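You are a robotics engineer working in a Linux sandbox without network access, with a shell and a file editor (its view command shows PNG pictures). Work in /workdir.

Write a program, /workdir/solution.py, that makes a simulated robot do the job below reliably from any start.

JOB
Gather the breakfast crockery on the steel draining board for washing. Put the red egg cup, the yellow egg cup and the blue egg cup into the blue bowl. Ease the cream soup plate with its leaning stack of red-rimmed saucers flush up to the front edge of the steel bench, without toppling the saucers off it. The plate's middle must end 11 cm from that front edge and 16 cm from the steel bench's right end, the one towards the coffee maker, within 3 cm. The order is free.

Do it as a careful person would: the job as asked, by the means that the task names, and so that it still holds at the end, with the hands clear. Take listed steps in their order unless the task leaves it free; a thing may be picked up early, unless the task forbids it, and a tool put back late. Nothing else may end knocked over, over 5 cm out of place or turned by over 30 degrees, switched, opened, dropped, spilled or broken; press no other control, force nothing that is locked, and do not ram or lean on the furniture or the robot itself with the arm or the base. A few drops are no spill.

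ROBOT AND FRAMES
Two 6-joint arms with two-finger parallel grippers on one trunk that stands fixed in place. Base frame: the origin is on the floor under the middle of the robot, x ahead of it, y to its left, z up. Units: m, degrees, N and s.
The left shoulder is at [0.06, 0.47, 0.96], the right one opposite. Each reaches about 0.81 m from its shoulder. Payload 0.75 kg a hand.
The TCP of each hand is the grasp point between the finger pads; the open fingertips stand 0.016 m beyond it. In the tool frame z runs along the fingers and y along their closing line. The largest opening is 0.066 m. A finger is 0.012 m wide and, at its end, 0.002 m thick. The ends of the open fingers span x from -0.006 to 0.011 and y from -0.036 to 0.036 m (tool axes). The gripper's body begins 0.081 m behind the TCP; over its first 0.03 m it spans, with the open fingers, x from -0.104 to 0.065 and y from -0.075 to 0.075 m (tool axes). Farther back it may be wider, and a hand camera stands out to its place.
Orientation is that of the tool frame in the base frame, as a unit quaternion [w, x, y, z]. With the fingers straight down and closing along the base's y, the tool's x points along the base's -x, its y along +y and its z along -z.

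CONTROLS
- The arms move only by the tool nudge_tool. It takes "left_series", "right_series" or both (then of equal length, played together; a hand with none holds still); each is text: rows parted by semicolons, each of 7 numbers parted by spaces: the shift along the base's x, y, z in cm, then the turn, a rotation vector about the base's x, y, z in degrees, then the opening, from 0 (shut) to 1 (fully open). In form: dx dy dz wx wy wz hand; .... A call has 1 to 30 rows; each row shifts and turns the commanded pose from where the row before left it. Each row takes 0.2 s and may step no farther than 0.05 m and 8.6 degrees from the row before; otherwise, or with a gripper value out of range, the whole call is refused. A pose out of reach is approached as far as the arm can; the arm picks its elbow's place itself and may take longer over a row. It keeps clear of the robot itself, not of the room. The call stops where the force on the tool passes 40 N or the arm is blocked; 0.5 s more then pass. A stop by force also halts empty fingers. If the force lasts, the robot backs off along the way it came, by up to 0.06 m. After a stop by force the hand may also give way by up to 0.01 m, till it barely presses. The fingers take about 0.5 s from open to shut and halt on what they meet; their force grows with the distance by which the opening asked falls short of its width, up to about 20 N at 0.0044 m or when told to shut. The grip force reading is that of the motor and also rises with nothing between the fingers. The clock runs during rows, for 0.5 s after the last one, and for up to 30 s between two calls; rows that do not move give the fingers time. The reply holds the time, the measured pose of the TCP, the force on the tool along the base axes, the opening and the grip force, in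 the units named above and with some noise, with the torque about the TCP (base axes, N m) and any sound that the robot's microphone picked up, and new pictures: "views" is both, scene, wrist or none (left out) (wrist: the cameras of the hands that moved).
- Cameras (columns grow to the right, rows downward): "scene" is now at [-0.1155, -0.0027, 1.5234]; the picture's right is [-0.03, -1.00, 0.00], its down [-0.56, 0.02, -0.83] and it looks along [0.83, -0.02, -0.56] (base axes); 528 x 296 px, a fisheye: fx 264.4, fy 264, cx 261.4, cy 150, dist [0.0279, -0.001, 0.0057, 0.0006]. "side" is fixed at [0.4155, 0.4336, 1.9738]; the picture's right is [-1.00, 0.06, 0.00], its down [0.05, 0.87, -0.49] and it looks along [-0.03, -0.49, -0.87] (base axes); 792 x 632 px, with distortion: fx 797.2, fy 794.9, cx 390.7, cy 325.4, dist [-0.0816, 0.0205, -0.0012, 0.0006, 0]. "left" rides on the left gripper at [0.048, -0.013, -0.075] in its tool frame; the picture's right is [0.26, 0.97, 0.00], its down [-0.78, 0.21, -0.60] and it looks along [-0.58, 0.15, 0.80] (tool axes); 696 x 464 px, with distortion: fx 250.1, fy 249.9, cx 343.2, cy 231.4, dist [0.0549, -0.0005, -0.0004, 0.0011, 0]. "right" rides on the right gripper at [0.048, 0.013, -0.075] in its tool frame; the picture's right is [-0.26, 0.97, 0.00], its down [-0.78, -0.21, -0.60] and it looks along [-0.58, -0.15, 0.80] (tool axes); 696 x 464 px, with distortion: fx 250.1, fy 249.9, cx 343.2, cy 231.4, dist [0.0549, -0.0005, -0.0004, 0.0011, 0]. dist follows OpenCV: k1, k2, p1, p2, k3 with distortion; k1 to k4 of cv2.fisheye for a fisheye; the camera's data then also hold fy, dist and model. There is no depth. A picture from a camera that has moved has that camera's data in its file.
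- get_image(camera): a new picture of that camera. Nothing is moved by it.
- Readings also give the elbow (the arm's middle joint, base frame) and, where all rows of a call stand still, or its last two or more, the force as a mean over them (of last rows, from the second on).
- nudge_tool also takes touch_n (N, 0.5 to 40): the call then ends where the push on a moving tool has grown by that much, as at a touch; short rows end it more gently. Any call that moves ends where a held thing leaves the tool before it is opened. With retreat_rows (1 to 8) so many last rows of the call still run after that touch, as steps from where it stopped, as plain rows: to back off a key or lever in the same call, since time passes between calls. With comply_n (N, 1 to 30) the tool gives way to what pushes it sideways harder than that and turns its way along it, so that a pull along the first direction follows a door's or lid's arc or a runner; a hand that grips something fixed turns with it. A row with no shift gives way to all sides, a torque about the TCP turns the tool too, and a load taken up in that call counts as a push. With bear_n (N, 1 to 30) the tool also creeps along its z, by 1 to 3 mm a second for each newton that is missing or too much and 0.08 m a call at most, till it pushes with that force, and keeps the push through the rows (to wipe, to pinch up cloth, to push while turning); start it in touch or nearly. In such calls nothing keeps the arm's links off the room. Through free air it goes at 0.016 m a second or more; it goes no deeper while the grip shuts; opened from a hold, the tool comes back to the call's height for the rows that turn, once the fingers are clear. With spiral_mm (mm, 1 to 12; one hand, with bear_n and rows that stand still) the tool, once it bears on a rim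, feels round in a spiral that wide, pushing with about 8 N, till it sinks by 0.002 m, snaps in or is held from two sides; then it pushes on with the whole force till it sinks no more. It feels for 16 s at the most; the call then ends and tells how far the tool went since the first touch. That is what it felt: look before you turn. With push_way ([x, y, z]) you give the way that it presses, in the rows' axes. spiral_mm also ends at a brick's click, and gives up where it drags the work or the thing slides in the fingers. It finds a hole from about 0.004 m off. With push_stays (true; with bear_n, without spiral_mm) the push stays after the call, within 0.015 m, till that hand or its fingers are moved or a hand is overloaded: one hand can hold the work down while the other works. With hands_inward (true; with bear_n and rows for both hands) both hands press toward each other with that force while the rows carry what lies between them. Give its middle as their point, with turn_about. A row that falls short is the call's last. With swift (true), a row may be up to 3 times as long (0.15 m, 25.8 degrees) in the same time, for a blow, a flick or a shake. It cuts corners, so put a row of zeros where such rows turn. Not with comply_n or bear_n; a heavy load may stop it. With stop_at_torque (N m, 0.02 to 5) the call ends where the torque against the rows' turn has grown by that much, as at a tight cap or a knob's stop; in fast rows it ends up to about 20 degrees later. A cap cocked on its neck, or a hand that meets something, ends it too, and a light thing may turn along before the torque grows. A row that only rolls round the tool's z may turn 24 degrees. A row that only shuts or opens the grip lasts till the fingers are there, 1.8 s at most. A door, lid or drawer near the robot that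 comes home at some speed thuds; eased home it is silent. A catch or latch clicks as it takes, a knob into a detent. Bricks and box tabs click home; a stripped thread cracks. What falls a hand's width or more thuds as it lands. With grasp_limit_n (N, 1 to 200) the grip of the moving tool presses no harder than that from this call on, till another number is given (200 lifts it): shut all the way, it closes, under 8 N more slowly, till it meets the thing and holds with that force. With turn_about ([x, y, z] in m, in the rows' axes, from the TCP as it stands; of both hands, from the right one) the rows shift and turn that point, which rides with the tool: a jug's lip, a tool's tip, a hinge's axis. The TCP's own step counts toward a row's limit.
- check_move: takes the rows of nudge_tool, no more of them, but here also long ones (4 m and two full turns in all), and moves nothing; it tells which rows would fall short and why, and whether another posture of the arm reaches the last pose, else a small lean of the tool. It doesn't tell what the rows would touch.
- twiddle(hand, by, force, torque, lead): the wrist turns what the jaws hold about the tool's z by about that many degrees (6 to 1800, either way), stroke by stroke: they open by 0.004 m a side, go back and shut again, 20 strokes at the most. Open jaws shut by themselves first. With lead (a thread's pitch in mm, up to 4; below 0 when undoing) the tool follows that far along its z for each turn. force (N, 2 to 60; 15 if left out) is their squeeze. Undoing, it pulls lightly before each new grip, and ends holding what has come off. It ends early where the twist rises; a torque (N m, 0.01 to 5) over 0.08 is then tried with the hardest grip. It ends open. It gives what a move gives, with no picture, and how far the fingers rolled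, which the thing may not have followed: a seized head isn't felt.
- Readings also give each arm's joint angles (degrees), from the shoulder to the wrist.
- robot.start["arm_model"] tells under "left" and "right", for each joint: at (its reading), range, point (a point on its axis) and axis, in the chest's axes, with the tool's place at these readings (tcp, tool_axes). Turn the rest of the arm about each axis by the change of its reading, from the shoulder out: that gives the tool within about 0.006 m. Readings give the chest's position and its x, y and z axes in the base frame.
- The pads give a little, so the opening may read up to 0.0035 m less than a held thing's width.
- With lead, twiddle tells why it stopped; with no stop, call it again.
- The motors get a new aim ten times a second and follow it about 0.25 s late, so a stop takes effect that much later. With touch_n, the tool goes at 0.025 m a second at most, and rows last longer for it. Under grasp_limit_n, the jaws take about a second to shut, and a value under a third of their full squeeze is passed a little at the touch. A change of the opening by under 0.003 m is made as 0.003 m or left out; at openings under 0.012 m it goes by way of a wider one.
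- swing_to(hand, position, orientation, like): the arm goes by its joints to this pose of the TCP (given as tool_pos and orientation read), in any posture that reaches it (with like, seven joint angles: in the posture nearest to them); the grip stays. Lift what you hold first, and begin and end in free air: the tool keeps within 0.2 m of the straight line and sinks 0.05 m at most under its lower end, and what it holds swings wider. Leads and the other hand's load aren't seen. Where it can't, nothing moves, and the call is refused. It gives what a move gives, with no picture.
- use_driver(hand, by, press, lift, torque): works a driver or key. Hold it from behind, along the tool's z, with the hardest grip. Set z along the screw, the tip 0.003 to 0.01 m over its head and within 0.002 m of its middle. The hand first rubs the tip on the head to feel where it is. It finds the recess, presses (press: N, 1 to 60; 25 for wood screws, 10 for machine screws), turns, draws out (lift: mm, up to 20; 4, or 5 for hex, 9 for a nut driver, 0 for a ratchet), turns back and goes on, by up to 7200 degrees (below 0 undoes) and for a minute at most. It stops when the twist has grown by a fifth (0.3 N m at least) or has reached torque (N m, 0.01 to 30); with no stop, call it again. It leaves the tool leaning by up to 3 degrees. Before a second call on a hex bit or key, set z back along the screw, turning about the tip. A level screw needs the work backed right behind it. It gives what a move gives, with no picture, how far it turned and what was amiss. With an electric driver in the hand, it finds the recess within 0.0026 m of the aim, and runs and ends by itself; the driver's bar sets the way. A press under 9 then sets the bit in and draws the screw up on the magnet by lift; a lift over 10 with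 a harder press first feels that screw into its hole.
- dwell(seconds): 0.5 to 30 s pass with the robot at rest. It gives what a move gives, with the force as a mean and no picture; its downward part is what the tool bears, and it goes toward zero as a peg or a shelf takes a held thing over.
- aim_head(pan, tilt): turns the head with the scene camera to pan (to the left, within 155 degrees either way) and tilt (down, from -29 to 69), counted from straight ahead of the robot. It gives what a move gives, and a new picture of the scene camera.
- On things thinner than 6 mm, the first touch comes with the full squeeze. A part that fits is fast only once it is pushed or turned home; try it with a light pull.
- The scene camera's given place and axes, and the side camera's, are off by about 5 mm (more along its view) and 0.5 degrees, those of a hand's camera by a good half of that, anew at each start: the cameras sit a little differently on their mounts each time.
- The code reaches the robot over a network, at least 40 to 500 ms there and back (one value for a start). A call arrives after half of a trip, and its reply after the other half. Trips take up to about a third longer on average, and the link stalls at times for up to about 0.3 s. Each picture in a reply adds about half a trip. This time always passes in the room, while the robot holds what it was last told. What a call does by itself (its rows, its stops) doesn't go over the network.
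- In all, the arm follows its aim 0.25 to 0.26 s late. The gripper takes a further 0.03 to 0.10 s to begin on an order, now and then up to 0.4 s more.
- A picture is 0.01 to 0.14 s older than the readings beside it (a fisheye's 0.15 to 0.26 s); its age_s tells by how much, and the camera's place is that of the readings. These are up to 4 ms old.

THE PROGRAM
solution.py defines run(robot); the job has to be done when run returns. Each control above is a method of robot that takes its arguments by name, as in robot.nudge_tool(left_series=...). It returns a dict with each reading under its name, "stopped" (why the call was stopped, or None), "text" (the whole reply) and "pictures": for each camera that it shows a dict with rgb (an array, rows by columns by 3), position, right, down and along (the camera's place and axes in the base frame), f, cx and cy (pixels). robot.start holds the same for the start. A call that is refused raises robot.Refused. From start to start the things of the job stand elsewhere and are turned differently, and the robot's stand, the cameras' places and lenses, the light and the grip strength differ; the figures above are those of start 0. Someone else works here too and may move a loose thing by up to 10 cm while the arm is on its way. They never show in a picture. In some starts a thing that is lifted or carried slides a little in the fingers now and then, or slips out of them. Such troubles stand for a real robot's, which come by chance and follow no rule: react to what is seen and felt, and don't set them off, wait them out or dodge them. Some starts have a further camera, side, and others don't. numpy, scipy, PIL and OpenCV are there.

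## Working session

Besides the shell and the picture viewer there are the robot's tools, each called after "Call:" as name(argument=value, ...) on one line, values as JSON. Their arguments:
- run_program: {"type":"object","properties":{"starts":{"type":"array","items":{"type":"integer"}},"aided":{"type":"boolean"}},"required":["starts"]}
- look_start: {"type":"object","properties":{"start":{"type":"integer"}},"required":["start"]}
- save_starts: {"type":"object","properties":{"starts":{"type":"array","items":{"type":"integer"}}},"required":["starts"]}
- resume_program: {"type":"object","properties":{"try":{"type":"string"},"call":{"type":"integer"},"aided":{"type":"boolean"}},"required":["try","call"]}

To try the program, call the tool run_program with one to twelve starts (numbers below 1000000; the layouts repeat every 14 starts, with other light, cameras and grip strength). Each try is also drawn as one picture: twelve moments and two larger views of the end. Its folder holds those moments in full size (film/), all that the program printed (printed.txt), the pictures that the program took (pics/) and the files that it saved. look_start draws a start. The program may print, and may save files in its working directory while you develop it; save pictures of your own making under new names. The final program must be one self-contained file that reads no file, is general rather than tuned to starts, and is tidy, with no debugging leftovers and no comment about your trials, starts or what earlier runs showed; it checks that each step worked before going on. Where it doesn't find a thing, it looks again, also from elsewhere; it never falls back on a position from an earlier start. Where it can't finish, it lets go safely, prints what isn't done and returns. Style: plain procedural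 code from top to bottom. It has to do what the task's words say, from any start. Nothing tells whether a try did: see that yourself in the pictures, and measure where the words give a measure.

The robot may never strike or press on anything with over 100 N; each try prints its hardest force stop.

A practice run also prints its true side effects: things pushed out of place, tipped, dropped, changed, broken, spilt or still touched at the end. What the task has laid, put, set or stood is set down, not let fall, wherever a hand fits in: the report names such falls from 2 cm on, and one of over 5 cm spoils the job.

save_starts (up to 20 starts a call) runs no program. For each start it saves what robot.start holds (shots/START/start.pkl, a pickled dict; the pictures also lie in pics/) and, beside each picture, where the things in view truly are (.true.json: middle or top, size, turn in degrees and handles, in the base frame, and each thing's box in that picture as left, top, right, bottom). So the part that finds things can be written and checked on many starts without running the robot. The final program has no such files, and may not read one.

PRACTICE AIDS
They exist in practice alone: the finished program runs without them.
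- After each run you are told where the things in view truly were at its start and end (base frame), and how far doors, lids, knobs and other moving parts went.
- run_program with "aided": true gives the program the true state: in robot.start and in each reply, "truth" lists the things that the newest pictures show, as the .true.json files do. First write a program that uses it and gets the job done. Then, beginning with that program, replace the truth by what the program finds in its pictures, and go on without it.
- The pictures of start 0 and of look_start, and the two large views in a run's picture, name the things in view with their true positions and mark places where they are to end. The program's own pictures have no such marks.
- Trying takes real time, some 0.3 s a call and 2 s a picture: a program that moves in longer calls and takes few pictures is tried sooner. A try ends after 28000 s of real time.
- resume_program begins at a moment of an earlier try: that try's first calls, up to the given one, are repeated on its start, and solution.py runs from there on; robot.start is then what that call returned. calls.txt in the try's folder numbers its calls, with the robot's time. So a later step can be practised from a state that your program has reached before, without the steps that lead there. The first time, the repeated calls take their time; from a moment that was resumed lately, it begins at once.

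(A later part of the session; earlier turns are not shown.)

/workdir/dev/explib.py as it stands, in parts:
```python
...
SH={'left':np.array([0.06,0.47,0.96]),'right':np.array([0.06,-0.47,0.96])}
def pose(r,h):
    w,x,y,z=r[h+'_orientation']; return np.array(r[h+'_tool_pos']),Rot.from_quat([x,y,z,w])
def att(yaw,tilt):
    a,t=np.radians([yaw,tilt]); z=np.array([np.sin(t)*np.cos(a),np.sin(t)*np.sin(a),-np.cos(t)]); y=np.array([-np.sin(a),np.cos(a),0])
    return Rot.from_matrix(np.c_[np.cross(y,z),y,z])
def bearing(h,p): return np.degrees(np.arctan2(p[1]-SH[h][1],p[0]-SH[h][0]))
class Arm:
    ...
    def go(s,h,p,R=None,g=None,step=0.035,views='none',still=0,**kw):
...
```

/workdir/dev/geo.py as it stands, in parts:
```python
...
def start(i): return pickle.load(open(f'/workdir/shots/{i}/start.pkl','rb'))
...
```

View /workdir/m_a.png

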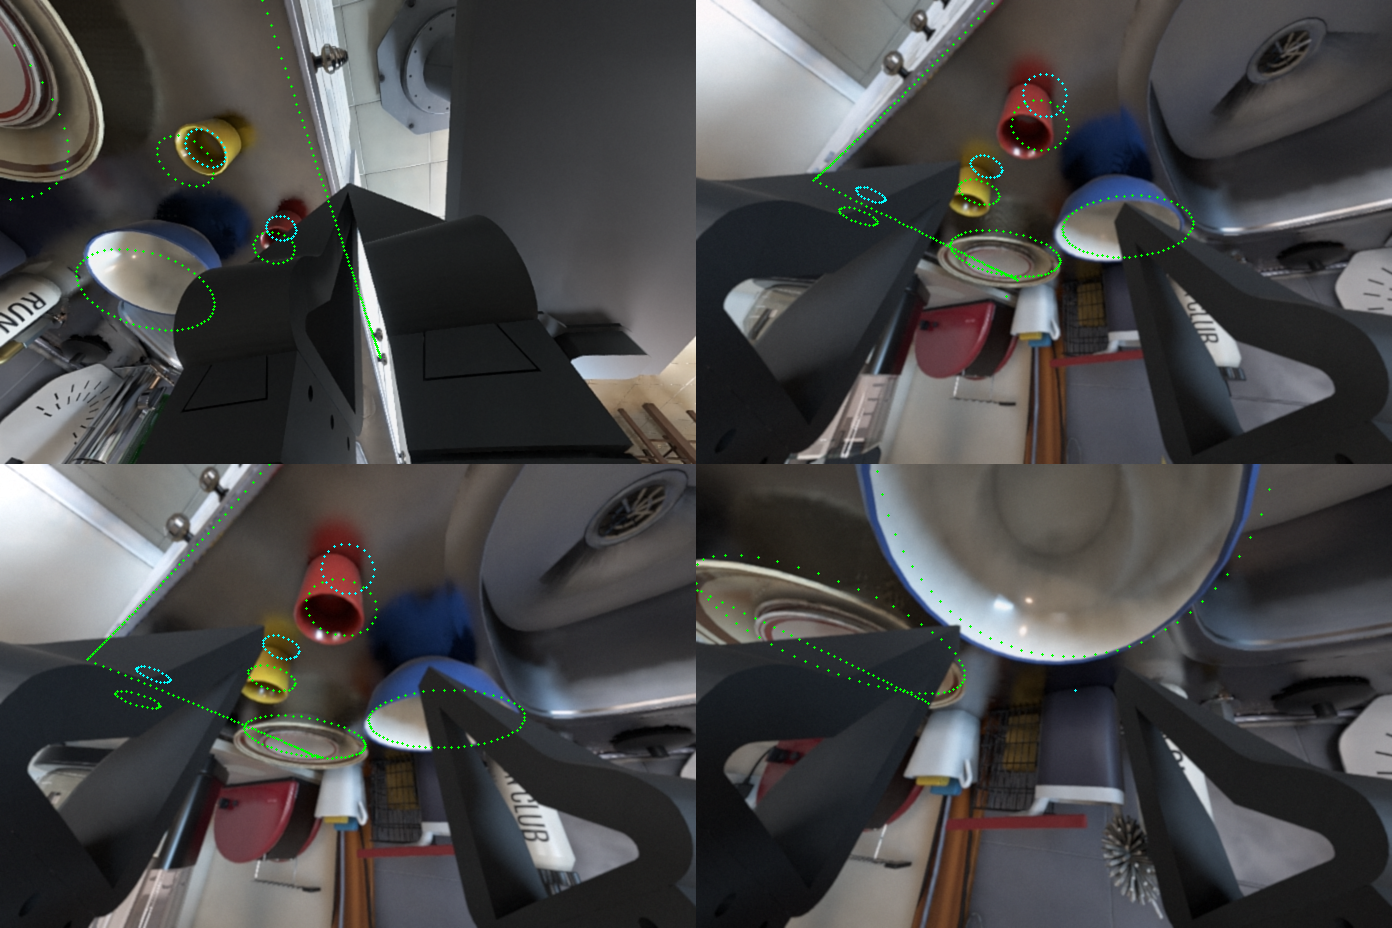

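View /workdir/m_b.png

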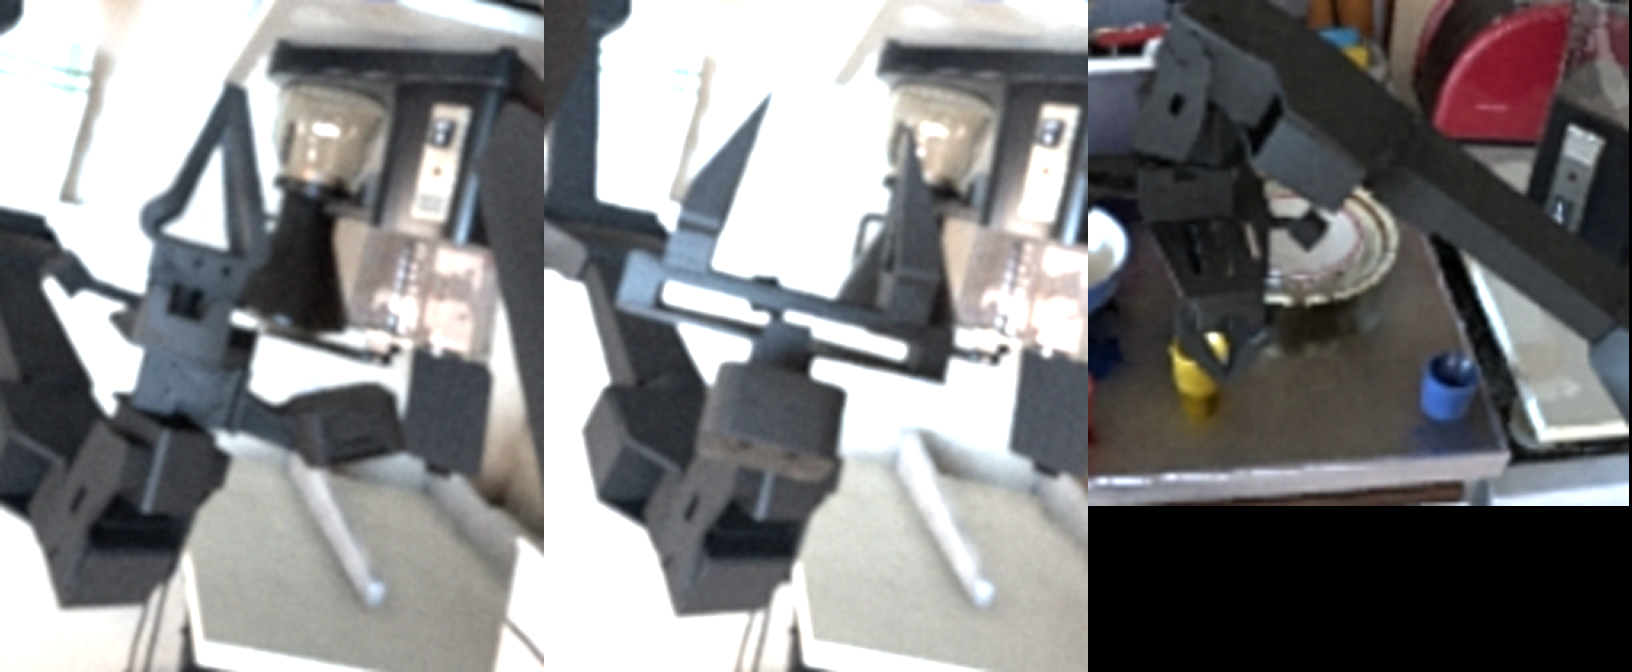

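```bash
cd /workdir; cat > dev/e2.py <<'E'
def run(robot):
    a=Arm(robot); h='left'
    for P,tilt in (([0.40,0.08,1.10],25),([0.56,0.074,1.06],35)):
        a.go(h,P,att(bearing(h,P),tilt),step=0.02); a.go(h,P)
        p0,_=pose(a.r,h); c=np.zeros(3); q0=np.array(a.r[h+'_joint angles'])
        def n(d,k=1,still=0,g=1,**kw):
            nonlocal c
            row=' '.join('%.3f'%(v/10/k) for v in d)+' 0 0 0 %g'%g
            a.r=robot.nudge_tool(left_series=';'.join([row]*k+['0 0 0 0 0 0 %g'%g]*still),views='none',**kw); c=c+d
            p,_=pose(a.r,h); print('%5.1f'%a.r['time'],d,k,still,'cmd',c,'m-c',((p-p0)*1000-c).round(1),'F',a.r[h+'_contact_force'],'dq',(np.array(a.r[h+'_joint angles'])-q0)[[0,1,3,5]].round(1),a.r['stopped'] or '')
        Z=[0,0,0]
        n(Z);n(Z,5); 
        n([0,0,-50],2);n(Z);n([0,0,50],2);n(Z)
        n([0,0,-50],10);n(Z);n([0,0,50],10);n(Z,5)
        for i in range(5): n([0,0,-4])
        for i in range(5): n([0,0,4])
        for i in range(3): n([4,0,0])
        for i in range(3): n([-4,0,0])
        n(Z,3,g=0.5);n(Z,3,g=1)
        n([0,0,-50],10,touch_n=30);n([0,0,50],10,touch_n=30)
E
cat dev/explib.py dev/e2.py > solution.py
```

```text
(no output)
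```

Call:
run_program(starts=[0], aided=true)

```text
start 0: the program ran to its end; ended at 83 s after 64 calls; force stops 0; side effects: none; picture: runs/003_start0/film.png
truly, at the start (base frame, m): egg cup middle [0.399, -0.258, 0.92], turned -163.0 degrees; bowl middle [0.56, 0.074, 0.932], turned 163.0 degrees; egg cup middle [0.41, 0.062, 0.92], turned 26.0 degrees; egg cup middle [0.445, -0.05, 0.92], turned -105.0 degrees; soup plate middle [0.6, -0.15, 0.92], turned -90.0 degrees; steel draining board top [0.55, -0.08, 0.9], turned -90.0 degrees; coffee maker switch middle [0.524, -0.386, 1.01], turned to -0.0 degrees (shut 0.0, open 24.0); saucer middle [0.605, -0.161, 0.925], turned -90.0 degrees; saucer middle [0.6, -0.156, 0.916], turned -90.0 degrees; small jar middle [0.43, -0.378, 0.851], turned -90.0 degrees
truly, at the end (base frame, m): egg cup middle [0.399, -0.258, 0.92], turned -163.0 degrees; bowl middle [0.56, 0.074, 0.932], turned 163.0 degrees; egg cup middle [0.41, 0.062, 0.92], turned 26.0 degrees; egg cup middle [0.445, -0.05, 0.92], turned -105.0 degrees; soup plate middle [0.6, -0.15, 0.92], turned -90.0 degrees; steel draining board top [0.55, -0.08, 0.9], turned -90.0 degrees; sink squeegee middle [0.795, -0.051, 1.001], turned -90.0 degrees; lid middle [0.825, 0.11, 1.088], turned -70.0 degrees; saucer middle [0.6, -0.156, 0.916], turned -90.0 degrees; sports bottle middle [0.825, 0.11, 0.991], turned -70.0 degrees; saucer middle [0.605, -0.161, 0.925], turned -90.0 degrees; brush caddy middle [0.815, 0.012, 0.965], turned -90.0 degrees; pull-out bread board middle [0.591, -0.096, 0.836], slid to 0.0 (shut 0.0, open 0.32); dish brush middle [0.838, 0.043, 1.013], turned -93.0 degrees; wire sponge basket middle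 [0.852, -0.104, 0.977], turned -90.0 degrees; sponge middle [0.852, -0.095, 0.949]
truly, parts that move: coffee maker switch turns from 0 (shut) to 24 (open) degrees: -0 at the start, -0 to -0 on the way, -0 at the end; pull-out bread board slides from 0 (shut) to 320 (open) mm: 0 at the start, 0 to 0 on the way, 0 at the end; top sink bench drawer slides from 0 (shut) to 380 (open) mm: 0 at the start, 0 to 0 on the way, 0 at the end
c [ 1.9 -0.3  0.3] F [-24.6, 19.3, -11.7] dq [-0.2  0.1 -0.2 -0.4] 
 60.0 [0, 0, 0] 5 0 cmd [0. 0. 0.] m-c [ 2.1 -0.3  0.4] F [-22.0, 17.1, -9.4] dq [-0.2  0.2 -0.4 -0.3] 
 60.9 [0, 0, -4] 1 0 cmd [ 0.  0. -4.] m-c [ 3.  -0.9  1.6] F [6.8, -7.0, 7.8] dq [-0.2  0.3  0.  -0.8] 
 61.7 [0, 0, -4] 1 0 cmd [ 0.  0. -8.] m-c [ 3.3 -1.  -4.9] F [12.8, -9.7, 8.6] dq [-0.2  0.4  1.6 -1.9] 
 62.6 [0, 0, -4] 1 0 cmd [  0.   0. -12.] m-c [ 3.7 -1.5 -6.9] F [14.8, -12.7, 8.6] dq [-0.2  0.5  2.6 -2.8] 
 63.5 [0, 0, -4] 1 0 cmd [  0.   0. -16.] m-c [  3.6  -1.4 -12.8] F [19.2, -14.7, 7.9] dq [-0.2  0.5  4.2 -4. ] 
 64.3 [0, 0, -4] 1 0 cmd [  0.   0. -20.] m-c [  4.   -1.5 -15.1] F [19.9, -16.3, 6.6] dq [-0.2  0.6  5.2 -4.8] 
 65.2 [0, 0, 4] 1 0 cmd [  0.   0. -16.] m-c [  3.1  -0.8 -19.5] F [-7.6, 5.1, -8.9] dq [-0.2  0.5  5.3 -4.5] 
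 66.0 [0, 0, 4] 1 0 cmd [  0.   0. -12.] m-c [  3.1  -0.7 -14.2] F [-11.8, 7.9, -10.4] dq [-0.2  0.4  3.9 -3.4] 
 66.9 [0, 0, 4] 1 0 cmd [ 0.  0. -8.] m-c [ 3.2 -0.5 -8. ] F [-17.1, 12.7, -10.5] dq [-0.2  0.3  2.3 -2.3] 
 67.8 [0, 0, 4] 1 0 cmd [ 0.  0. -4.] m-c [ 2.5 -0.2 -7.4] F [-18.7, 13.1, -10.1] dq [-0.2  0.3  1.5 -1.6] 
 68.6 [0, 0, 4] 1 0 cmd [0. 0. 0.] m-c [ 2.   0.  -1.5] F [-23.4, 18.2, -11.2] dq [-0.2  0.2  0.  -0.5] 
 69.5 [4, 0, 0] 1 0 cmd [4. 0. 0.] m-c [ 0.9 -0.6  0.1] F [-25.8, 18.4, -12.3] dq [-0.3  1.2 -2.1  0.5] 
 70.4 [4, 0, 0] 1 0 cmd [8. 0. 0.] m-c [ 1.2 -0.6  0.2] F [-24.5, 18.4, -12.4] dq [-0.6  2.5 -4.5  1.6] 
 71.3 [4, 0, 0] 1 0 cmd [12.  0.  0.] m-c [ 1.2 -1.   0. ] F [-25.6, 19.1, -12.4] dq [-0.8  4.1 -7.4  2.8] 
 72.2 [-4, 0, 0] 1 0 cmd [8. 0. 0.] m-c [  5.3  -1.1 -12.3] F [19.8, -14.8, 9.1] dq [-0.8  4.5 -6.3  2.4] 
 73.1 [-4, 0, 0] 1 0 cmd [4. 0. 0.] m-c [  6.8  -1.3 -25. ] F [29.6, -22.4, 9.9] dq [-0.7  4.1 -3.4  1.1] 
 74.1 [-4, 0, 0] 1 0 cmd [0. 0. 0.] m-c [  6.9  -1.1 -24.2] F [30.2, -22.5, 10.0] dq [-0.5  2.8 -1.1  0.1] 
 75.5 [0, 0, 0] 3 0 cmd [0. 0. 0.] m-c [  6.8  -1.  -24.4] F [28.9, -21.4, 8.2] dq [-0.4  2.4 -0.3 -0.6] 
 77.0 [0, 0, 0] 3 0 cmd [0. 0. 0.] m-c [  6.5  -1.1 -24. ] F [25.7, -19.6, 7.3] dq [-0.4  2.3 -0.2 -0.6] 
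 79.7 [0, 0, -50] 10 0 cmd [  0.   0. -50.] m-c [  4.5   0.2 -23.7] F [26.3, -19.1, 4.4] dq [ -0.3   0.5  12.6 -11.4] 
 82.7 [0, 0, 50] 10 0 cmd [0. 0. 0.] m-c [ 3.4  0.8 -3.8] F [10.0, -7.3, 6.5] dq [-0.3  0.   0.7 -1.2] stopped in row 10 (left hand): the force on the tool changed by as much as was asked; the commanded pose now lies on the row's line, as far along as the tool got
```

```bash
cd /workdir/runs; cut -c1-170 003_start0/printed.txt
```

```text
left t 5.0 to [0.4  0.08 1.1 ] err mm [-0.8  2.9 -6.2] deg [0.5 0.4 0.1] F [-11.9, 14.0, -7.6] w 0.066 q [48.8, 15.1, 0.0, 66.9, 0.0, 73.8, -0.1] None
left t 5.9 to [0.4  0.08 1.1 ] err mm [ 1.3 -2.5  0.4] deg [-0.3 -0.3 -0.3] F [-12.8, 16.2, -11.0] w 0.066 q [49.0, 16.2, 0.0, 64.1, 0.0, 75.0, -0.1] None
  6.8 [0, 0, 0] 1 0 cmd [0. 0. 0.] m-c [-0.1 -0.3  0.5] F [-12.9, 15.3, -10.7] dq [ 0.   0.1 -0.2  0.2] 
  8.4 [0, 0, 0] 5 0 cmd [0. 0. 0.] m-c [ 0.1 -0.4  0.7] F [-10.1, 13.9, -9.4] dq [ 0.   0.1 -0.3  0.2] 
  9.5 [0, 0, -50] 2 0 cmd [  0.   0. -50.] m-c [ 0.9 -2.8 -4. ] F [9.2, -8.0, 6.2] dq [ 0.1  0.2  9.8 -9.1] 
 10.3 [0, 0, 0] 1 0 cmd [  0.   0. -50.] m-c [ 0.8 -2.6 -4.6] F [9.4, -8.9, 6.1] dq [ 0.1  0.2  9.9 -9.3] 
 11.4 [0, 0, 50] 2 0 cmd [0. 0. 0.] m-c [-0.6 -0.5 -3.7] F [-9.9, 12.8, -10.6] dq [ 0.1  0.1  0.5 -0.3] 
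 12.3 [0, 0, 0] 1 0 cmd [0. 0. 0.] m-c [-0.9 -0.9 -1.6] F [-9.9, 12.9, -9.0] dq [0.2 0.1 0.1 0. ] 
 15.0 [0, 0, -50] 10 0 cmd [  0.   0. -50.] m-c [ 0.6 -3.1 -5.2] F [8.9, -10.2, 6.0] dq [ 0.2  0.3 10.  -9.4] 
 15.8 [0, 0, 0] 1 0 cmd [  0.   0. -50.] m-c [ 0.6 -3.  -5.6] F [9.0, -9.3, 7.0] dq [ 0.2  0.2 10.1 -9.4] 
 18.5 [0, 0, 50] 10 0 cmd [0. 0. 0.] m-c [-0.8 -1.1 -0.3] F [-13.0, 15.3, -11.3] dq [ 0.1  0.1 -0.1  0.1] 
 20.2 [0, 0, 0] 5 0 cmd [0. 0. 0.] m-c [-0.8 -1.   0.2] F [-12.6, 12.8, -9.8] dq [ 0.1  0.1 -0.2  0.2] 
 21.1 [0, 0, -4] 1 0 cmd [ 0.  0. -4.] m-c [-0.2 -1.6  4.5] F [2.1, -1.2, 6.8] dq [ 0.1  0.2 -0.3 -0.1] 
 21.9 [0, 0, -4] 1 0 cmd [ 0.  0. -8.] m-c [ 0.1 -1.9  3.1] F [4.7, -4.3, 8.2] dq [ 0.1  0.2  0.7 -0.9] 
 22.8 [0, 0, -4] 1 0 cmd [  0.   0. -12.] m-c [ 0.1 -1.9  0.1] F [5.9, -6.9, 8.1] dq [ 0.1  0.2  1.9 -1.8] 
 23.6 [0, 0, -4] 1 0 cmd [  0.   0. -16.] m-c [ 0.2 -2.1 -2. ] F [7.2, -8.5, 8.0] dq [ 0.2  0.2  3.  -2.7] 
 24.5 [0, 0, -4] 1 0 cmd [  0.   0. -20.] m-c [ 0.4 -2.5 -1.8] F [7.2, -7.4, 7.6] dq [ 0.2  0.2  3.8 -3.4] 
 25.4 [0, 0, 4] 1 0 cmd [  0.   0. -16.] m-c [-0.3 -1.5 -6.5] F [-7.9, 8.7, -9.0] dq [ 0.1  0.2  3.8 -3.1] 
 26.3 [0, 0, 4] 1 0 cmd [  0.   0. -12.] m-c [-0.6 -1.4 -5.3] F [-8.6, 11.0, -9.1] dq [ 0.1  0.2  2.9 -2.3] 
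 27.1 [0, 0, 4] 1 0 cmd [ 0.  0. -8.] m-c [-0.4 -1.3 -4. ] F [-10.3, 12.1, -10.6] dq [ 0.1  0.2  1.9 -1.4] 
 28.0 [0, 0, 4] 1 0 cmd [ 0.  0. -4.] m-c [-0.7 -1.1 -3. ] F [-10.4, 12.3, -10.8] dq [ 0.1  0.2  1.  -0.7] 
 28.8 [0, 0, 4] 1 0 cmd [0. 0. 0.] m-c [-0.7 -0.7 -0.3] F [-11.1, 13.8, -10.8] dq [ 0.1  0.2 -0.2  0.2] 
 29.7 [4, 0, 0] 1 0 cmd [4. 0. 0.] m-c [-2.3 -1.5  0.8] F [-14.1, 15.9, -11.1] dq [ 0.   0.7 -1.2  0.6] 
 30.6 [4, 0, 0] 1 0 cmd [8. 0. 0.] m-c [-2.6 -1.5  1.4] F [-15.0, 15.8, -11.1] dq [-0.4  1.2 -2.   0.9] 
 31.4 [4, 0, 0] 1 0 cmd [12.  0.  0.] m-c [-2.  -2.   0.8] F [-15.8, 15.6, -11.7] dq [-0.8  2.  -3.2  1.2] 
 32.3 [-4, 0, 0] 1 0 cmd [8. 0. 0.] m-c [ 2.4 -1.9 -0.4] F [7.3, -6.7, 8.2] dq [-0.8  2.1 -3.1  1.3] 
 33.1 [-4, 0, 0] 1 0 cmd [4. 0. 0.] m-c [ 3.  -2.5 -7.5] F [12.2, -11.9, 9.3] dq [-0.5  2.2 -2.   1. ] 
 34.0 [-4, 0, 0] 1 0 cmd [0. 0. 0.] m-c [  4.   -3.6 -13.8] F [14.8, -16.9, 9.1] dq [-0.1  2.2 -1.   0.7] 
 35.5 [0, 0, 0] 3 0 cmd [0. 0. 0.] m-c [  3.5  -4.4 -14.9] F [16.3, -17.9, 9.7] dq [ 0.   2.1 -0.7  0.4] 
 36.9 [0, 0, 0] 3 0 cmd [0. 0. 0.] m-c [  3.3  -4.3 -14.8] F [12.9, -14.2, 5.2] dq [ 0.   2.1 -0.6  0.4] 
 39.6 [0, 0, -50] 10 0 cmd [  0.   0. -50.] m-c [  2.2  -3.3 -13.9] F [14.8, -15.8, 5.6] dq [ 0.1  1.1 10.2 -9.6] 
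 42.3 [0, 0, 50] 10 0 cmd [0. 0. 0.] m-c [ 1.1 -2.  -8.3] F [-7.4, 8.3, -10.1] dq [ 0.1  0.9  0.1 -0.1] 
left t 44.7 to [0.56  0.074 1.06 ] err mm [-4.5  0.2  5.9] deg [-0.  -0.1 -0.1] F [-23.0, 18.3, -11.2] w 0.066 q [38.7, 36.6, 0.0, 41.1, -0.1, 67.3, 0.2] None
left t 45.6 to [0.56  0.074 1.06 ] err mm [0.4 0.1 0. ] deg [0.  0.3 0.3] F [-17.0, 12.8, -6.2] w 0.066 q [38.4, 37.7, 0.0, 40.3, -0.1, 67.2, 0.2] None
 46.6 [0, 0, 0] 1 0 cmd [0. 0. 0.] m-c [0.4 0.1 0.1] F [-14.8, 10.9, -4.0] dq [-0.1  0.  -0.1 -0.1] 
 48.3 [0, 0, 0] 5 0 cmd [0. 0. 0.] m-c [0.6 0.2 0.1] F [-12.4, 8.2, -3.2] dq [-0.1  0.  -0.1 -0.1] 
 49.4 [0, 0, -50] 2 0 cmd [  0.   0. -50.] m-c [  2.7  -2.  -23.7] F [24.5, -21.1, 3.9] dq [ -0.1   0.6  12.3 -11. ] 
 50.2 [0, 0, 0] 1 0 cmd [  0.   0. -50.] m-c [  2.5  -1.8 -23.5] F [24.0, -19.8, 3.7] dq [ -0.1   0.4  12.5 -11.2] 
 51.3 [0, 0, 50] 2 0 cmd [0. 0. 0.] m-c [ 1.9 -0.6 -0.8] F [-22.9, 16.9, -10.1] dq [-0.1 -0.1  0.3 -0.8] 
 52.2 [0, 0, 0] 1 0 cmd [0. 0. 0.] m-c [ 1.8 -0.5  0.1] F [-24.2, 18.5, -11.6] dq [-0.1  0.1 -0.2 -0.4] 
 54.8 [0, 0, -50] 10 0 cmd [  0.   0. -50.] m-c [  3.2  -1.8 -23. ] F [25.5, -19.7, 4.8] dq [ -0.1   0.5  12.3 -11.2] 
 55.7 [0, 0, 0] 1 0 cmd [  0.   0. -50.] m-c [  3.1  -1.7 -23.3] F [24.1, -19.2, 3.8] dq [ -0.1   0.5  12.4 -11.3] 
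 58.3 [0, 0, 50] 10 0 cmd [0. 0. 0.] m-c [ 1.9 -0.3  0.3] F [-24.6, 19.3, -11.7] dq [-0.2  0.1 -0.2 -0.4] 
 60.0 [0, 0, 0] 5 0 cmd [0. 0. 0.] m-c [ 2.1 -0.3  0.4] F [-22.0, 17.1, -9.4] dq [-0.2  0.2 -0.4 -0.3] 
 60.9 [0, 0, -4] 1 0 cmd [ 0.  0. -4.] m-c [ 3.  -0.9  1.6] F [6.8, -7.0, 7.8] dq [-0.2  0.3  0.  -0.8] 
 61.7 [0, 0, -4] 1 0 cmd [ 0.  0. -8.] m-c [ 3.3 -1.  -4.9] F [12.8, -9.7, 8.6] dq [-0.2  0.4  1.6 -1.9] 
 62.6 [0, 0, -4] 1 0 cmd [  0.   0. -12.] m-c [ 3.7 -1.5 -6.9] F [14.8, -12.7, 8.6] dq [-0.2  0.5  2.6 -2.8] 
 63.5 [0, 0, -4] 1 0 cmd [  0.   0. -16.] m-c [  3.6  -1.4 -12.8] F [19.2, -14.7, 7.9] dq [-0.2  0.5  4.2 -4. ] 
 64.3 [0, 0, -4] 1 0 cmd [  0.   0. -20.] m-c [  4.   -1.5 -15.1] F [19.9, -16.3, 6.6] dq [-0.2  0.6  5.2 -4.8] 
 65.2 [0, 0, 4] 1 0 cmd [  0.   0. -16.] m-c [  3.1  -0.8 -19.5] F [-7.6, 5.1, -8.9] dq [-0.2  0.5  5.3 -4.5] 
 66.0 [0, 0, 4] 1 0 cmd [  0.   0. -12.] m-c [  3.1  -0.7 -14.2] F [-11.8, 7.9, -10.4] dq [-0.2  0.4  3.9 -3.4] 
 66.9 [0, 0, 4] 1 0 cmd [ 0.  0. -8.] m-c [ 3.2 -0.5 -8. ] F [-17.1, 12.7, -10.5] dq [-0.2  0.3  2.3 -2.3] 
 67.8 [0, 0, 4] 1 0 cmd [ 0.  0. -4.] m-c [ 2.5 -0.2 -7.4] F [-18.7, 13.1, -10.1] dq [-0.2  0.3  1.5 -1.6] 
 68.6 [0, 0, 4] 1 0 cmd [0. 0. 0.] m-c [ 2.   0.  -1.5] F [-23.4, 18.2, -11.2] dq [-0.2  0.2  0.  -0.5] 
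 69.5 [4, 0, 0] 1 0 cmd [4. 0. 0.] m-c [ 0.9 -0.6  0.1] F [-25.8, 18.4, -12.3] dq [-0.3  1.2 -2.1  0.5] 
 70.4 [4, 0, 0] 1 0 cmd [8. 0. 0.] m-c [ 1.2 -0.6  0.2] F [-24.5, 18.4, -12.4] dq [-0.6  2.5 -4.5  1.6] 
 71.3 [4, 0, 0] 1 0 cmd [12.  0.  0.] m-c [ 1.2 -1.   0. ] F [-25.6, 19.1, -12.4] dq [-0.8  4.1 -7.4  2.8] 
 72.2 [-4, 0, 0] 1 0 cmd [8. 0. 0.] m-c [  5.3  -1.1 -12.3] F [19.8, -14.8, 9.1] dq [-0.8  4.5 -6.3  2.4] 
 73.1 [-4, 0, 0] 1 0 cmd [4. 0. 0.] m-c [  6.8  -1.3 -25. ] F [29.6, -22.4, 9.9] dq [-0.7  4.1 -3.4  1.1] 
 74.1 [-4, 0, 0] 1 0 cmd [0. 0. 0.] m-c [  6.9  -1.1 -24.2] F [30.2, -22.5, 10.0] dq [-0.5  2.8 -1.1  0.1] 
 75.5 [0, 0, 0] 3 0 cmd [0. 0. 0.] m-c [  6.8  -1.  -24.4] F [28.9, -21.4, 8.2] dq [-0.4  2.4 -0.3 -0.6] 
 77.0 [0, 0, 0] 3 0 cmd [0. 0. 0.] m-c [  6.5  -1.1 -24. ] F [25.7, -19.6, 7.3] dq [-0.4  2.3 -0.2 -0.6] 
 79.7 [0, 0, -50] 10 0 cmd [  0.   0. -50.] m-c [  4.5   0.2 -23.7] F [26.3, -19.1, 4.4] dq [ -0.3   0.5  12.6 -11.4] 
 82.7 [0, 0, 50] 10 0 cmd [0. 0. 0.] m-c [ 3.4  0.8 -3.8] F [10.0, -7.3, 6.5] dq [-0.3  0.   0.7 -1.2] stopped in row 10 (left hand): the force on the tool changed by as 
```

```bash
cd /workdir; cat > dev/e3.py <<'E'
def run(robot):
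    a=Arm(robot); rng=np.random.default_rng(int(abs(robot.start['right_tool_pos'][0])*1e4)); L=[]
    cmd={h:list(pose(a.r,h)) for h in SH}
    def to(h,p,R,step=0.025):
        p0,R0=cmd[h]; d=np.array(p)-p0; w=(R*R0.inv()).as_rotvec(degrees=True)
        n=int(max(1,np.ceil(np.linalg.norm(d)/step),np.ceil(np.linalg.norm(w)/6)))
        row=' '.join('%.4f'%v for v in [*(d*100/n),*(w/n),1])
        a.r=robot.nudge_tool(**{h+'_series':';'.join([row]*n)},views='none')
        cmd[h]=[np.array(p),R]
        if a.r['stopped']: print('STOP',h,p,a.r['stopped'])
        L.append(dict(h=h,p=np.array(p),R=R.as_quat(),r={k:v for k,v in a.r.items() if k not in('truth','text')}))
    for h,other,park in (('left','right',[0.17,-0.33,1.15]),('right','left',[0.25,0.42,1.16])):
        to(other,park,att(bearing(other,park),0))
        for k in range(14):
            rad=rng.uniform(0.3,0.7) if h=='left' else rng.uniform(0.3,0.62)
            yaw=rng.uniform(-60,-42) if h=='left' else rng.uniform(50,65)
            if k==13 and h=='left': rad=0.705
            tilt=max(15,np.interp(rad,[0.5,0.705],[15,43]))
            p=SH[h]+[rad*np.cos(np.radians(yaw)),rad*np.sin(np.radians(yaw)),0.06]
            R=att(yaw,tilt)
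            to(h,p,R)
            to(h,p+[0,0,-0.02],R)
            to(h,p+[-0.02*np.cos(np.radians(yaw)),-0.02*np.sin(np.radians(yaw)),-0.02],R)
            to(h,p+[-0.02*np.cos(np.radians(yaw)),-0.02*np.sin(np.radians(yaw)),0.01],R)
        to(h,cmd[h][0]+[-0.1,0,0.1],att(yaw,15))
    pickle.dump((robot.start,L),open('log.pkl','wb'))
E
cat dev/explib.py dev/e3.py > solution.py
```

```text
(no output)
```

Call:
run_program(starts=[4,6,10])

```text
start 4: the program ran to its end; ended at 157 s after 116 calls; force stops 0; side effects: none; picture: runs/004_start4/film.png
truly, at the start (base frame, m): egg cup middle [0.426, -0.251, 0.92], turned 109.0 degrees; bowl middle [0.645, 0.075, 0.932], turned 11.0 degrees; egg cup middle [0.52, 0.086, 0.92], turned -15.0 degrees; egg cup middle [0.38, -0.041, 0.92], turned -153.0 degrees; soup plate middle [0.6, -0.15, 0.92], turned -90.0 degrees; steel draining board top [0.55, -0.08, 0.9], turned -90.0 degrees; coffee maker switch middle [0.524, -0.386, 1.01], turned to -0.0 degrees (shut 0.0, open 24.0); small jar middle [0.43, -0.378, 0.851], turned -90.0 degrees; filter holder middle [0.444, -0.571, 1.15], turned -116.0 degrees; coffee maker middle [0.504, -0.505, 1.076], turned -136.0 degrees; saucer middle [0.605, -0.161, 0.925], turned -90.0 degrees; coffee maker water arm with the filter lid middle [0.465, -0.55, 1.228], turned to 0.0 degrees (shut 0.0, open 75.0); saucer middle [0.6, -0.156, 0.916], turned -90.0 degrees; coffee jug middle [0.446, -0.578, 1.024], turned -104.0 degrees; dishwasher power button middle [0.346, -0.383, 0.757], slid to -0.0 (shut 0.0, open 0.004); pull-out bread board middle [0.591, -0.096, 0.836], slid to 0.0 (shut 0.0, open 0.32)
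truly, at the end (base frame, m): egg cup middle [0.426, -0.251, 0.92], turned 109.0 degrees; bowl middle [0.645, 0.075, 0.932], turned 11.0 degrees; egg cup middle [0.52, 0.086, 0.92], turned -15.0 degrees; egg cup middle [0.38, -0.041, 0.92], turned -153.0 degrees; soup plate middle [0.6, -0.15, 0.92], turned -90.0 degrees; steel draining board top [0.55, -0.08, 0.9], turned -90.0 degrees; saucer middle [0.6, -0.156, 0.916], turned -90.0 degrees; saucer middle [0.605, -0.161, 0.925], turned -90.0 degrees
truly, parts that move: coffee maker switch turns from 0 (shut) to 24 (open) degrees: -0 at the start, -0 to -0 on the way, -0 at the end; coffee maker water arm with the filter lid turns from 0 (shut) to 75 (open) degrees: 0 at the start, 0 to 0 on the way, 0 at the end; dishwasher power button slides from 0 (shut) to 4 (open) mm: -0 at the start, -0 to -0 on the way, -0 at the end; pull-out bread board slides from 0 (shut) to 320 (open) mm: 0 at the start, 0 to 0 on the way, 0 at the end; top sink bench drawer slides from 0 (shut) to 380 (open) mm: 0 at the start, 0 to 0 on the way, 0 at the end; second sink bench drawer slides from 0 (shut) to 380 (open) mm: 0 at the start, 0 to 0 on the way, 0 at the end; dishwasher start button slides from 0 (shut) to 4 (open) mm: -0 at the start, -0 to -0 on the way, -0 at the end

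start 6: the program ran to its end; ended at 150 s after 116 calls; force stops 0; side effects: none; picture: runs/004_start6/film.png
truly, at the start (base frame, m): egg cup middle [0.414, -0.16, 0.92], turned -127.0 degrees; bowl middle [0.588, 0.014, 0.932], turned 141.0 degrees; egg cup middle [0.43, 0.026, 0.92], turned -71.0 degrees; egg cup middle [0.406, -0.072, 0.92], turned 74.0 degrees; soup plate middle [0.6, -0.2, 0.92], turned -90.0 degrees; steel draining board top [0.55, -0.13, 0.9], turned -90.0 degrees; coffee maker switch middle [0.524, -0.436, 1.01], turned to -0.0 degrees (shut 0.0, open 24.0); saucer middle [0.605, -0.211, 0.925], turned -90.0 degrees; saucer middle [0.6, -0.206, 0.916], turned -90.0 degrees; small jar middle [0.43, -0.428, 0.851], turned -90.0 degrees; coffee maker middle [0.504, -0.555, 1.076], turned -136.0 degrees; filter holder middle [0.444, -0.621, 1.15], turned -116.0 degrees; coffee maker water arm with the filter lid middle [0.465, -0.6, 1.228], turned to 0.0 degrees (shut 0.0, open 75.0); pull-out bread board middle [0.591, -0.147, 0.836], slid to 0.0 (shut 0.0, open 0.32)
truly, at the end (base frame, m): egg cup middle [0.414, -0.16, 0.92], turned -127.0 degrees; bowl middle [0.588, 0.014, 0.932], turned 141.0 degrees; egg cup middle [0.496, -0.01, 0.92], turned -70.0 degrees; egg cup middle [0.406, -0.072, 0.92], turned 74.0 degrees; soup plate middle [0.6, -0.2, 0.92], turned -90.0 degrees; steel draining board top [0.55, -0.13, 0.9], turned -90.0 degrees
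truly, parts that move: coffee maker switch turns from 0 (shut) to 24 (open) degrees: -0 at the start, -0 to -0 on the way, -0 at the end; coffee maker water arm with the filter lid turns from 0 (shut) to 75 (open) degrees: 0 at the start, 0 to 0 on the way, 0 at the end; pull-out bread board slides from 0 (shut) to 320 (open) mm: 0 at the start, 0 to 0 on the way, 0 at the end; dishwasher power button slides from 0 (shut) to 4 (open) mm: -0 at the start, -0 to -0 on the way, -0 at the end; top sink bench drawer slides from 0 (shut) to 380 (open) mm: 0 at the start, 0 to 0 on the way, 0 at the end; second sink bench drawer slides from 0 (shut) to 380 (open) mm: 0 at the start, 0 to 0 on the way, 0 at the end; dishwasher start button slides from 0 (shut) to 4 (open) mm: -0 at the start, -0 to -0 on the way, -0 at the end

start 10: the program ran to its end; ended at 167 s after 116 calls; force stops 1, the hardest at 40 N; side effects: none; picture: runs/004_start10/film.png
truly, at the start (base frame, m): egg cup middle [0.354, -0.152, 0.92], turned 106.0 degrees; bowl middle [0.621, 0.074, 0.932], turned 72.0 degrees; egg cup middle [0.487, 0.067, 0.92], turned -11.0 degrees; egg cup middle [0.368, -0.03, 0.92], turned -76.0 degrees; soup plate middle [0.55, -0.15, 0.92], turned -90.0 degrees; steel draining board top [0.5, -0.08, 0.9], turned -90.0 degrees; coffee maker switch middle [0.474, -0.386, 1.01], turned to -0.0 degrees (shut 0.0, open 24.0); saucer middle [0.555, -0.161, 0.925], turned -90.0 degrees; saucer middle [0.55, -0.156, 0.916], turned -90.0 degrees; small jar middle [0.38, -0.378, 0.851], turned -90.0 degrees; pull-out bread board middle [0.541, -0.097, 0.836], slid to 0.0 (shut 0.0, open 0.32); coffee maker middle [0.454, -0.505, 1.076], turned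 -136.0 degrees
truly, at the end (base frame, m): egg cup middle [0.354, -0.152, 0.92], turned 106.0 degrees; bowl middle [0.617, 0.071, 0.932], turned 64.0 degrees; egg cup middle [0.487, 0.067, 0.92], turned -11.0 degrees; egg cup middle [0.368, -0.03, 0.92], turned -76.0 degrees; soup plate middle [0.55, -0.15, 0.92], turned -90.0 degrees; steel draining board top [0.5, -0.08, 0.9], turned -90.0 degrees; saucer middle [0.55, -0.156, 0.916], turned -90.0 degrees; saucer middle [0.555, -0.161, 0.925], turned -90.0 degrees; pull-out bread board middle [0.541, -0.097, 0.836], slid to 0.0 (shut 0.0, open 0.32); dishwasher water valve middle [0.737, 0.39, 0.945], turned to 0.0 degrees (shut 0.0, open 90.0); tap lever middle [0.761, 0.39, 1.066], turned to -0.0 degrees (shut 0.0, open 25.0); tap spout middle [0.744, 0.367, 1.187], turned to 18.0 degrees (shut -50.0, open 50.0); tap temperature collar middle [0.777, 0.39, 1.044], turned to -0.0 degrees (shut -45.0, open 45.0); coffee maker switch middle [0.474, -0.386, 1.01], turned to -0.0 degrees (shut 0.0, open 24.0); sink squeegee middle [0.745, -0.051, 1.001], turned -90.0 degrees; top sink bench drawer middle [0.508, -0.096, 0.745], slid to 0.0 (shut 0.0, open 0.38)
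truly, parts that move: coffee maker switch turns from 0 (shut) to 24 (open) degrees: -0 at the start, -0 to -0 on the way, -0 at the end; pull-out bread board slides from 0 (shut) to 320 (open) mm: 0 at the start, 0 to 0 on the way, 0 at the end; coffee maker water arm with the filter lid turns from 0 (shut) to 75 (open) degrees: 0 at the start, 0 to 0 on the way, 0 at the end; dishwasher power button slides from 0 (shut) to 4 (open) mm: -0 at the start, -0 to -0 on the way, -0 at the end; top sink bench drawer slides from 0 (shut) to 380 (open) mm: 0 at the start, 0 to 0 on the way, 0 at the end; second sink bench drawer slides from 0 (shut) to 380 (open) mm: 0 at the start, 0 to 0 on the way, 0 at the end; dishwasher water valve turns from 0 (shut) to 90 (open) degrees: 0 at the start, 0 to 0 on the way, 0 at the end; tap lever turns from 0 (shut) to 25 (open) degrees: -0 at the start, -0 to -0 on the way, -0 at the end
STOP left [ 0.4411 -0.0992  1.    ] stopped in row 1 (left hand): the force on the tool passed its limit at 40 N (the readings are from after the stop); the commanded pose is now the measured one
```

```bash
cd /workdir/dev; cat > kin.py <<'E'
import numpy as np
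from scipy.spatial.transform import Rotation as Rot
class Kin:
    def __init__(s,start,h):
        m=start['arm_model'][h]; s.at=np.array(m['at']); s.pt=np.array(m['point'])+start['chest position']; s.ax=np.array(m['axis'],float)
        s.use=[0,1,3,4,5,6]; s.ax[s.use]/=np.linalg.norm(s.ax[s.use],axis=1,keepdims=True)
        s.p=np.array(m['tcp'])+start['chest position']; s.R=Rot.from_matrix(np.array(m['tool_axes']).T).as_matrix()
    def fk(s,q,jac=False):
        R=np.eye(3); t=np.zeros(3); A=[];P=[]
        for j in s.use:
            A.append(R@s.ax[j]); P.append(R@s.pt[j]+t)
            Q=Rot.from_rotvec(s.ax[j]*np.radians(q[j]-s.at[j])).as_matrix()
            t=t+R@(s.pt[j]-Q@s.pt[j]); R=R@Q
        p=R@s.p+t
        if jac: return p,R@s.R,np.r_[np.cross(A,p-np.array(P)).T,np.array(A).T]
        return p,R@s.R
    def ik(s,p,R,q):
        q=np.array(q,float)
        for i in range(40):
            p1,R1,J=s.fk(q,True); e=np.r_[p-p1,Rot.from_matrix(R@R1.T).as_rotvec()]
            if np.abs(e).max()<1e-6: break
            q[s.use]+=np.degrees(np.clip(np.linalg.solve(J.T@J+1e-6*np.eye(6),J.T@e),-.2,.2))
        return q
E
cat > lag.py <<'E'
import pickle,sys
from kin import *
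np.set_printoptions(precision=2,suppress=True,linewidth=160)
import collections
for st in (4,6,10):
    start,L=pickle.load(open(f'../runs/004_start{st}/log.pkl','rb'))
    K={h:Kin(start,h) for h in('left','right')}; prev={h:np.array(start[h+'_joint angles']) for h in K}
    D=collections.defaultdict(list); E=[]; stop=set(); Fs=[]
    for l in L:
        h=l['h']; r=l['r']; q=np.array(r[h+'_joint angles']); k=K[h]
        if r['stopped']: stop.add(h)
        if h in stop: continue
        p,R=k.fk(q); E.append(p-r[h+'_tool_pos'])
        qc=k.ik(l['p']+E[-1]*0,Rot.from_quat(l['R']).as_matrix(),q)
        rad=np.hypot(*(p-k.pt[1])[:2]); Fs.append((rad,q[3],np.linalg.norm(r[h+'_contact_force'])))
        for j in k.use:
            dq=q[j]-prev[h][j]
            if abs(dq)>0.8: D[h,j,int(np.sign(dq))].append((rad,qc[j]-q[j],abs(dq)))
        prev[h]=q
    print('start',st,'fk err',np.abs(E).max(0)*1000)
    for key in sorted(D):
        a=np.array(D[key]); 
        if key[1] in(1,3):
            a=a[a[:,2]<12]
            c=np.polyfit(a[:,0]-0.55,a[:,1],1); print(key,len(a),'at.55 %.2f slope %.2f res %.2f'%(c[1],c[0],np.std(a[:,1]-np.polyval(c,a[:,0]-0.55))))
        else: print(key,len(a),'%.2f sd %.2f'%(a[:,1].mean(),a[:,1].std()))
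    Fs=np.array(Fs); print([(lo,Fs[(Fs[:,1]>lo)&(Fs[:,1]<=lo+10),2].max(initial=0).round()) for lo in range(10,110,10)])
E
python3 lag.py
```

```text
start 4 fk err [0.91 0.59 0.84]
('left', 0, -1) 8 1.36 sd 2.49
('left', 0, 1) 7 1.72 sd 2.15
('left', 1, -1) 21 at.55 -1.52 slope -4.98 res 0.23
('left', 1, 1) 5 at.55 1.03 slope -2.45 res 0.44
('left', 3, -1) 16 at.55 -0.96 slope -2.05 res 0.53
('left', 3, 1) 28 at.55 -0.51 slope -6.71 res 1.08
('left', 4, -1) 1 -3.50 sd 0.00
('left', 4, 1) 2 -2.86 sd 1.55
('left', 5, -1) 34 0.42 sd 6.40
('left', 5, 1) 21 -0.17 sd 0.47
('left', 6, -1) 2 4.76 sd 3.99
('left', 6, 1) 1 6.50 sd 0.00
('right', 0, -1) 6 0.14 sd 0.14
('right', 0, 1) 9 0.41 sd 0.17
('right', 1, -1) 24 at.55 -1.61 slope -4.34 res 0.23
('right', 1, 1) 8 at.55 0.65 slope -2.30 res 0.20
('right', 3, -1) 18 at.55 -1.32 slope -3.01 res 0.28
('right', 3, 1) 31 at.55 -0.43 slope -4.17 res 0.42
('right', 4, -1) 1 -0.60 sd 0.00
('right', 5, -1) 30 -0.37 sd 0.56
('right', 5, 1) 20 0.18 sd 0.41
('right', 6, -1) 1 0.28 sd 0.00
('right', 6, 1) 1 0.31 sd 0.00
[(10, np.float64(20.0)), (20, np.float64(36.0)), (30, np.float64(38.0)), (40, np.float64(33.0)), (50, np.float64(27.0)), (60, np.float64(27.0)), (70, np.float64(24.0)), (80, np.float64(19.0)), (90, np.float64(19.0)), (100, np.float64(17.0))]
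start 6 fk err [0.68 0.65 0.81]
('left', 0, -1) 8 1.47 sd 2.44
('left', 0, 1) 7 1.67 sd 1.79
('left', 1, -1) 21 at.55 -0.68 slope -3.77 res 0.36
('left', 1, 1) 2 at.55 1.54 slope -14.25 res 0.00
('left', 3, -1) 17 at.55 -2.69 slope -8.18 res 0.48
('left', 3, 1) 26 at.55 -1.74 slope -8.52 res 0.93
('left', 4, -1) 1 -2.79 sd 0.00
('left', 4, 1) 2 -2.70 sd 1.50
('left', 5, -1) 33 1.15 sd 5.88
('left', 5, 1) 21 0.17 sd 0.76
('left', 6, -1) 2 4.84 sd 3.80
('left', 6, 1) 1 6.30 sd 0.00
('right', 0, -1) 6 0.18 sd 0.12
('right', 0, 1) 10 0.49 sd 0.25
('right', 1, -1) 23 at.55 -2.00 slope -5.20 res 0.15
('right', 1, 1) 8 at.55 0.63 slope -0.12 res 0.07
('right', 3, -1) 21 at.55 -1.45 slope -3.81 res 0.21
('right', 3, 1) 29 at.55 -0.26 slope -2.48 res 0.29
('right', 4, -1) 1 -0.66 sd 0.00
('right', 5, -1) 29 -0.09 sd 0.41
('right', 5, 1) 20 0.52 sd 0.36
('right', 6, -1) 1 0.14 sd 0.00
('right', 6, 1) 2 0.38 sd 0.12
[(10, np.float64(16.0)), (20, np.float64(30.0)), (30, np.float64(36.0)), (40, np.float64(30.0)), (50, np.float64(30.0)), (60, np.float64(26.0)), (70, np.float64(23.0)), (80, np.float64(21.0)), (90, np.float64(17.0)), (100, np.float64(17.0))]
start 10 fk err [0.71 0.71 0.72]
('left', 0, -1) 6 0.51 sd 0.23
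('left', 0, 1) 6 0.65 sd 0.11
('left', 1, -1) 19 at.55 -1.40 slope -4.16 res 0.32
('left', 1, 1) 1 at.55 0.73 slope -7.12 res 0.00
('left', 3, -1) 14 at.55 -1.45 slope -6.44 res 0.20
('left', 3, 1) 27 at.55 -0.16 slope -4.08 res 0.52
('left', 4, 1) 1 -1.18 sd 0.00
('left', 5, -1) 34 -0.76 sd 0.54
('left', 5, 1) 19 -0.20 sd 0.49
('left', 6, -1) 1 0.41 sd 0.00
('right', 0, -1) 8 0.33 sd 0.33
('right', 0, 1) 6 0.68 sd 0.24
('right', 1, -1) 23 at.55 -1.32 slope -4.80 res 0.21
('right', 1, 1) 3 at.55 1.41 slope 1.30 res 0.09
('right', 3, -1) 14 at.55 -1.88 slope -3.66 res 0.34
('right', 3, 1) 29 at.55 -0.78 slope -3.31 res 0.38
('right', 4, -1) 1 -1.19 sd 0.00
('right', 4, 1) 1 -1.11 sd 0.00
('right', 5, -1) 31 -0.58 sd 0.40
('right', 5, 1) 19 -0.04 sd 0.48
('right', 6, -1) 1 0.53 sd 0.00
('right', 6, 1) 1 -0.07 sd 0.00
[(10, np.float64(16.0)), (20, np.float64(38.0)), (30, np.float64(34.0)), (40, np.float64(25.0)), (50, np.float64(32.0)), (60, np.float64(26.0)), (70, np.float64(24.0)), (80, np.float64(22.0)), (90, np.float64(19.0)), (100, np.float64(16.0))]/workdir/dev/lag.py:25: RankWarning: Polyfit may be poorly conditioned
  c=np.polyfit(a[:,0]-0.55,a[:,1],1); print(key,len(a),'at.55 %.2f slope %.2f res %.2f'%(c[1],c[0],np.std(a[:,1]-np.polyval(c,a[:,0]-0.55))))
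```

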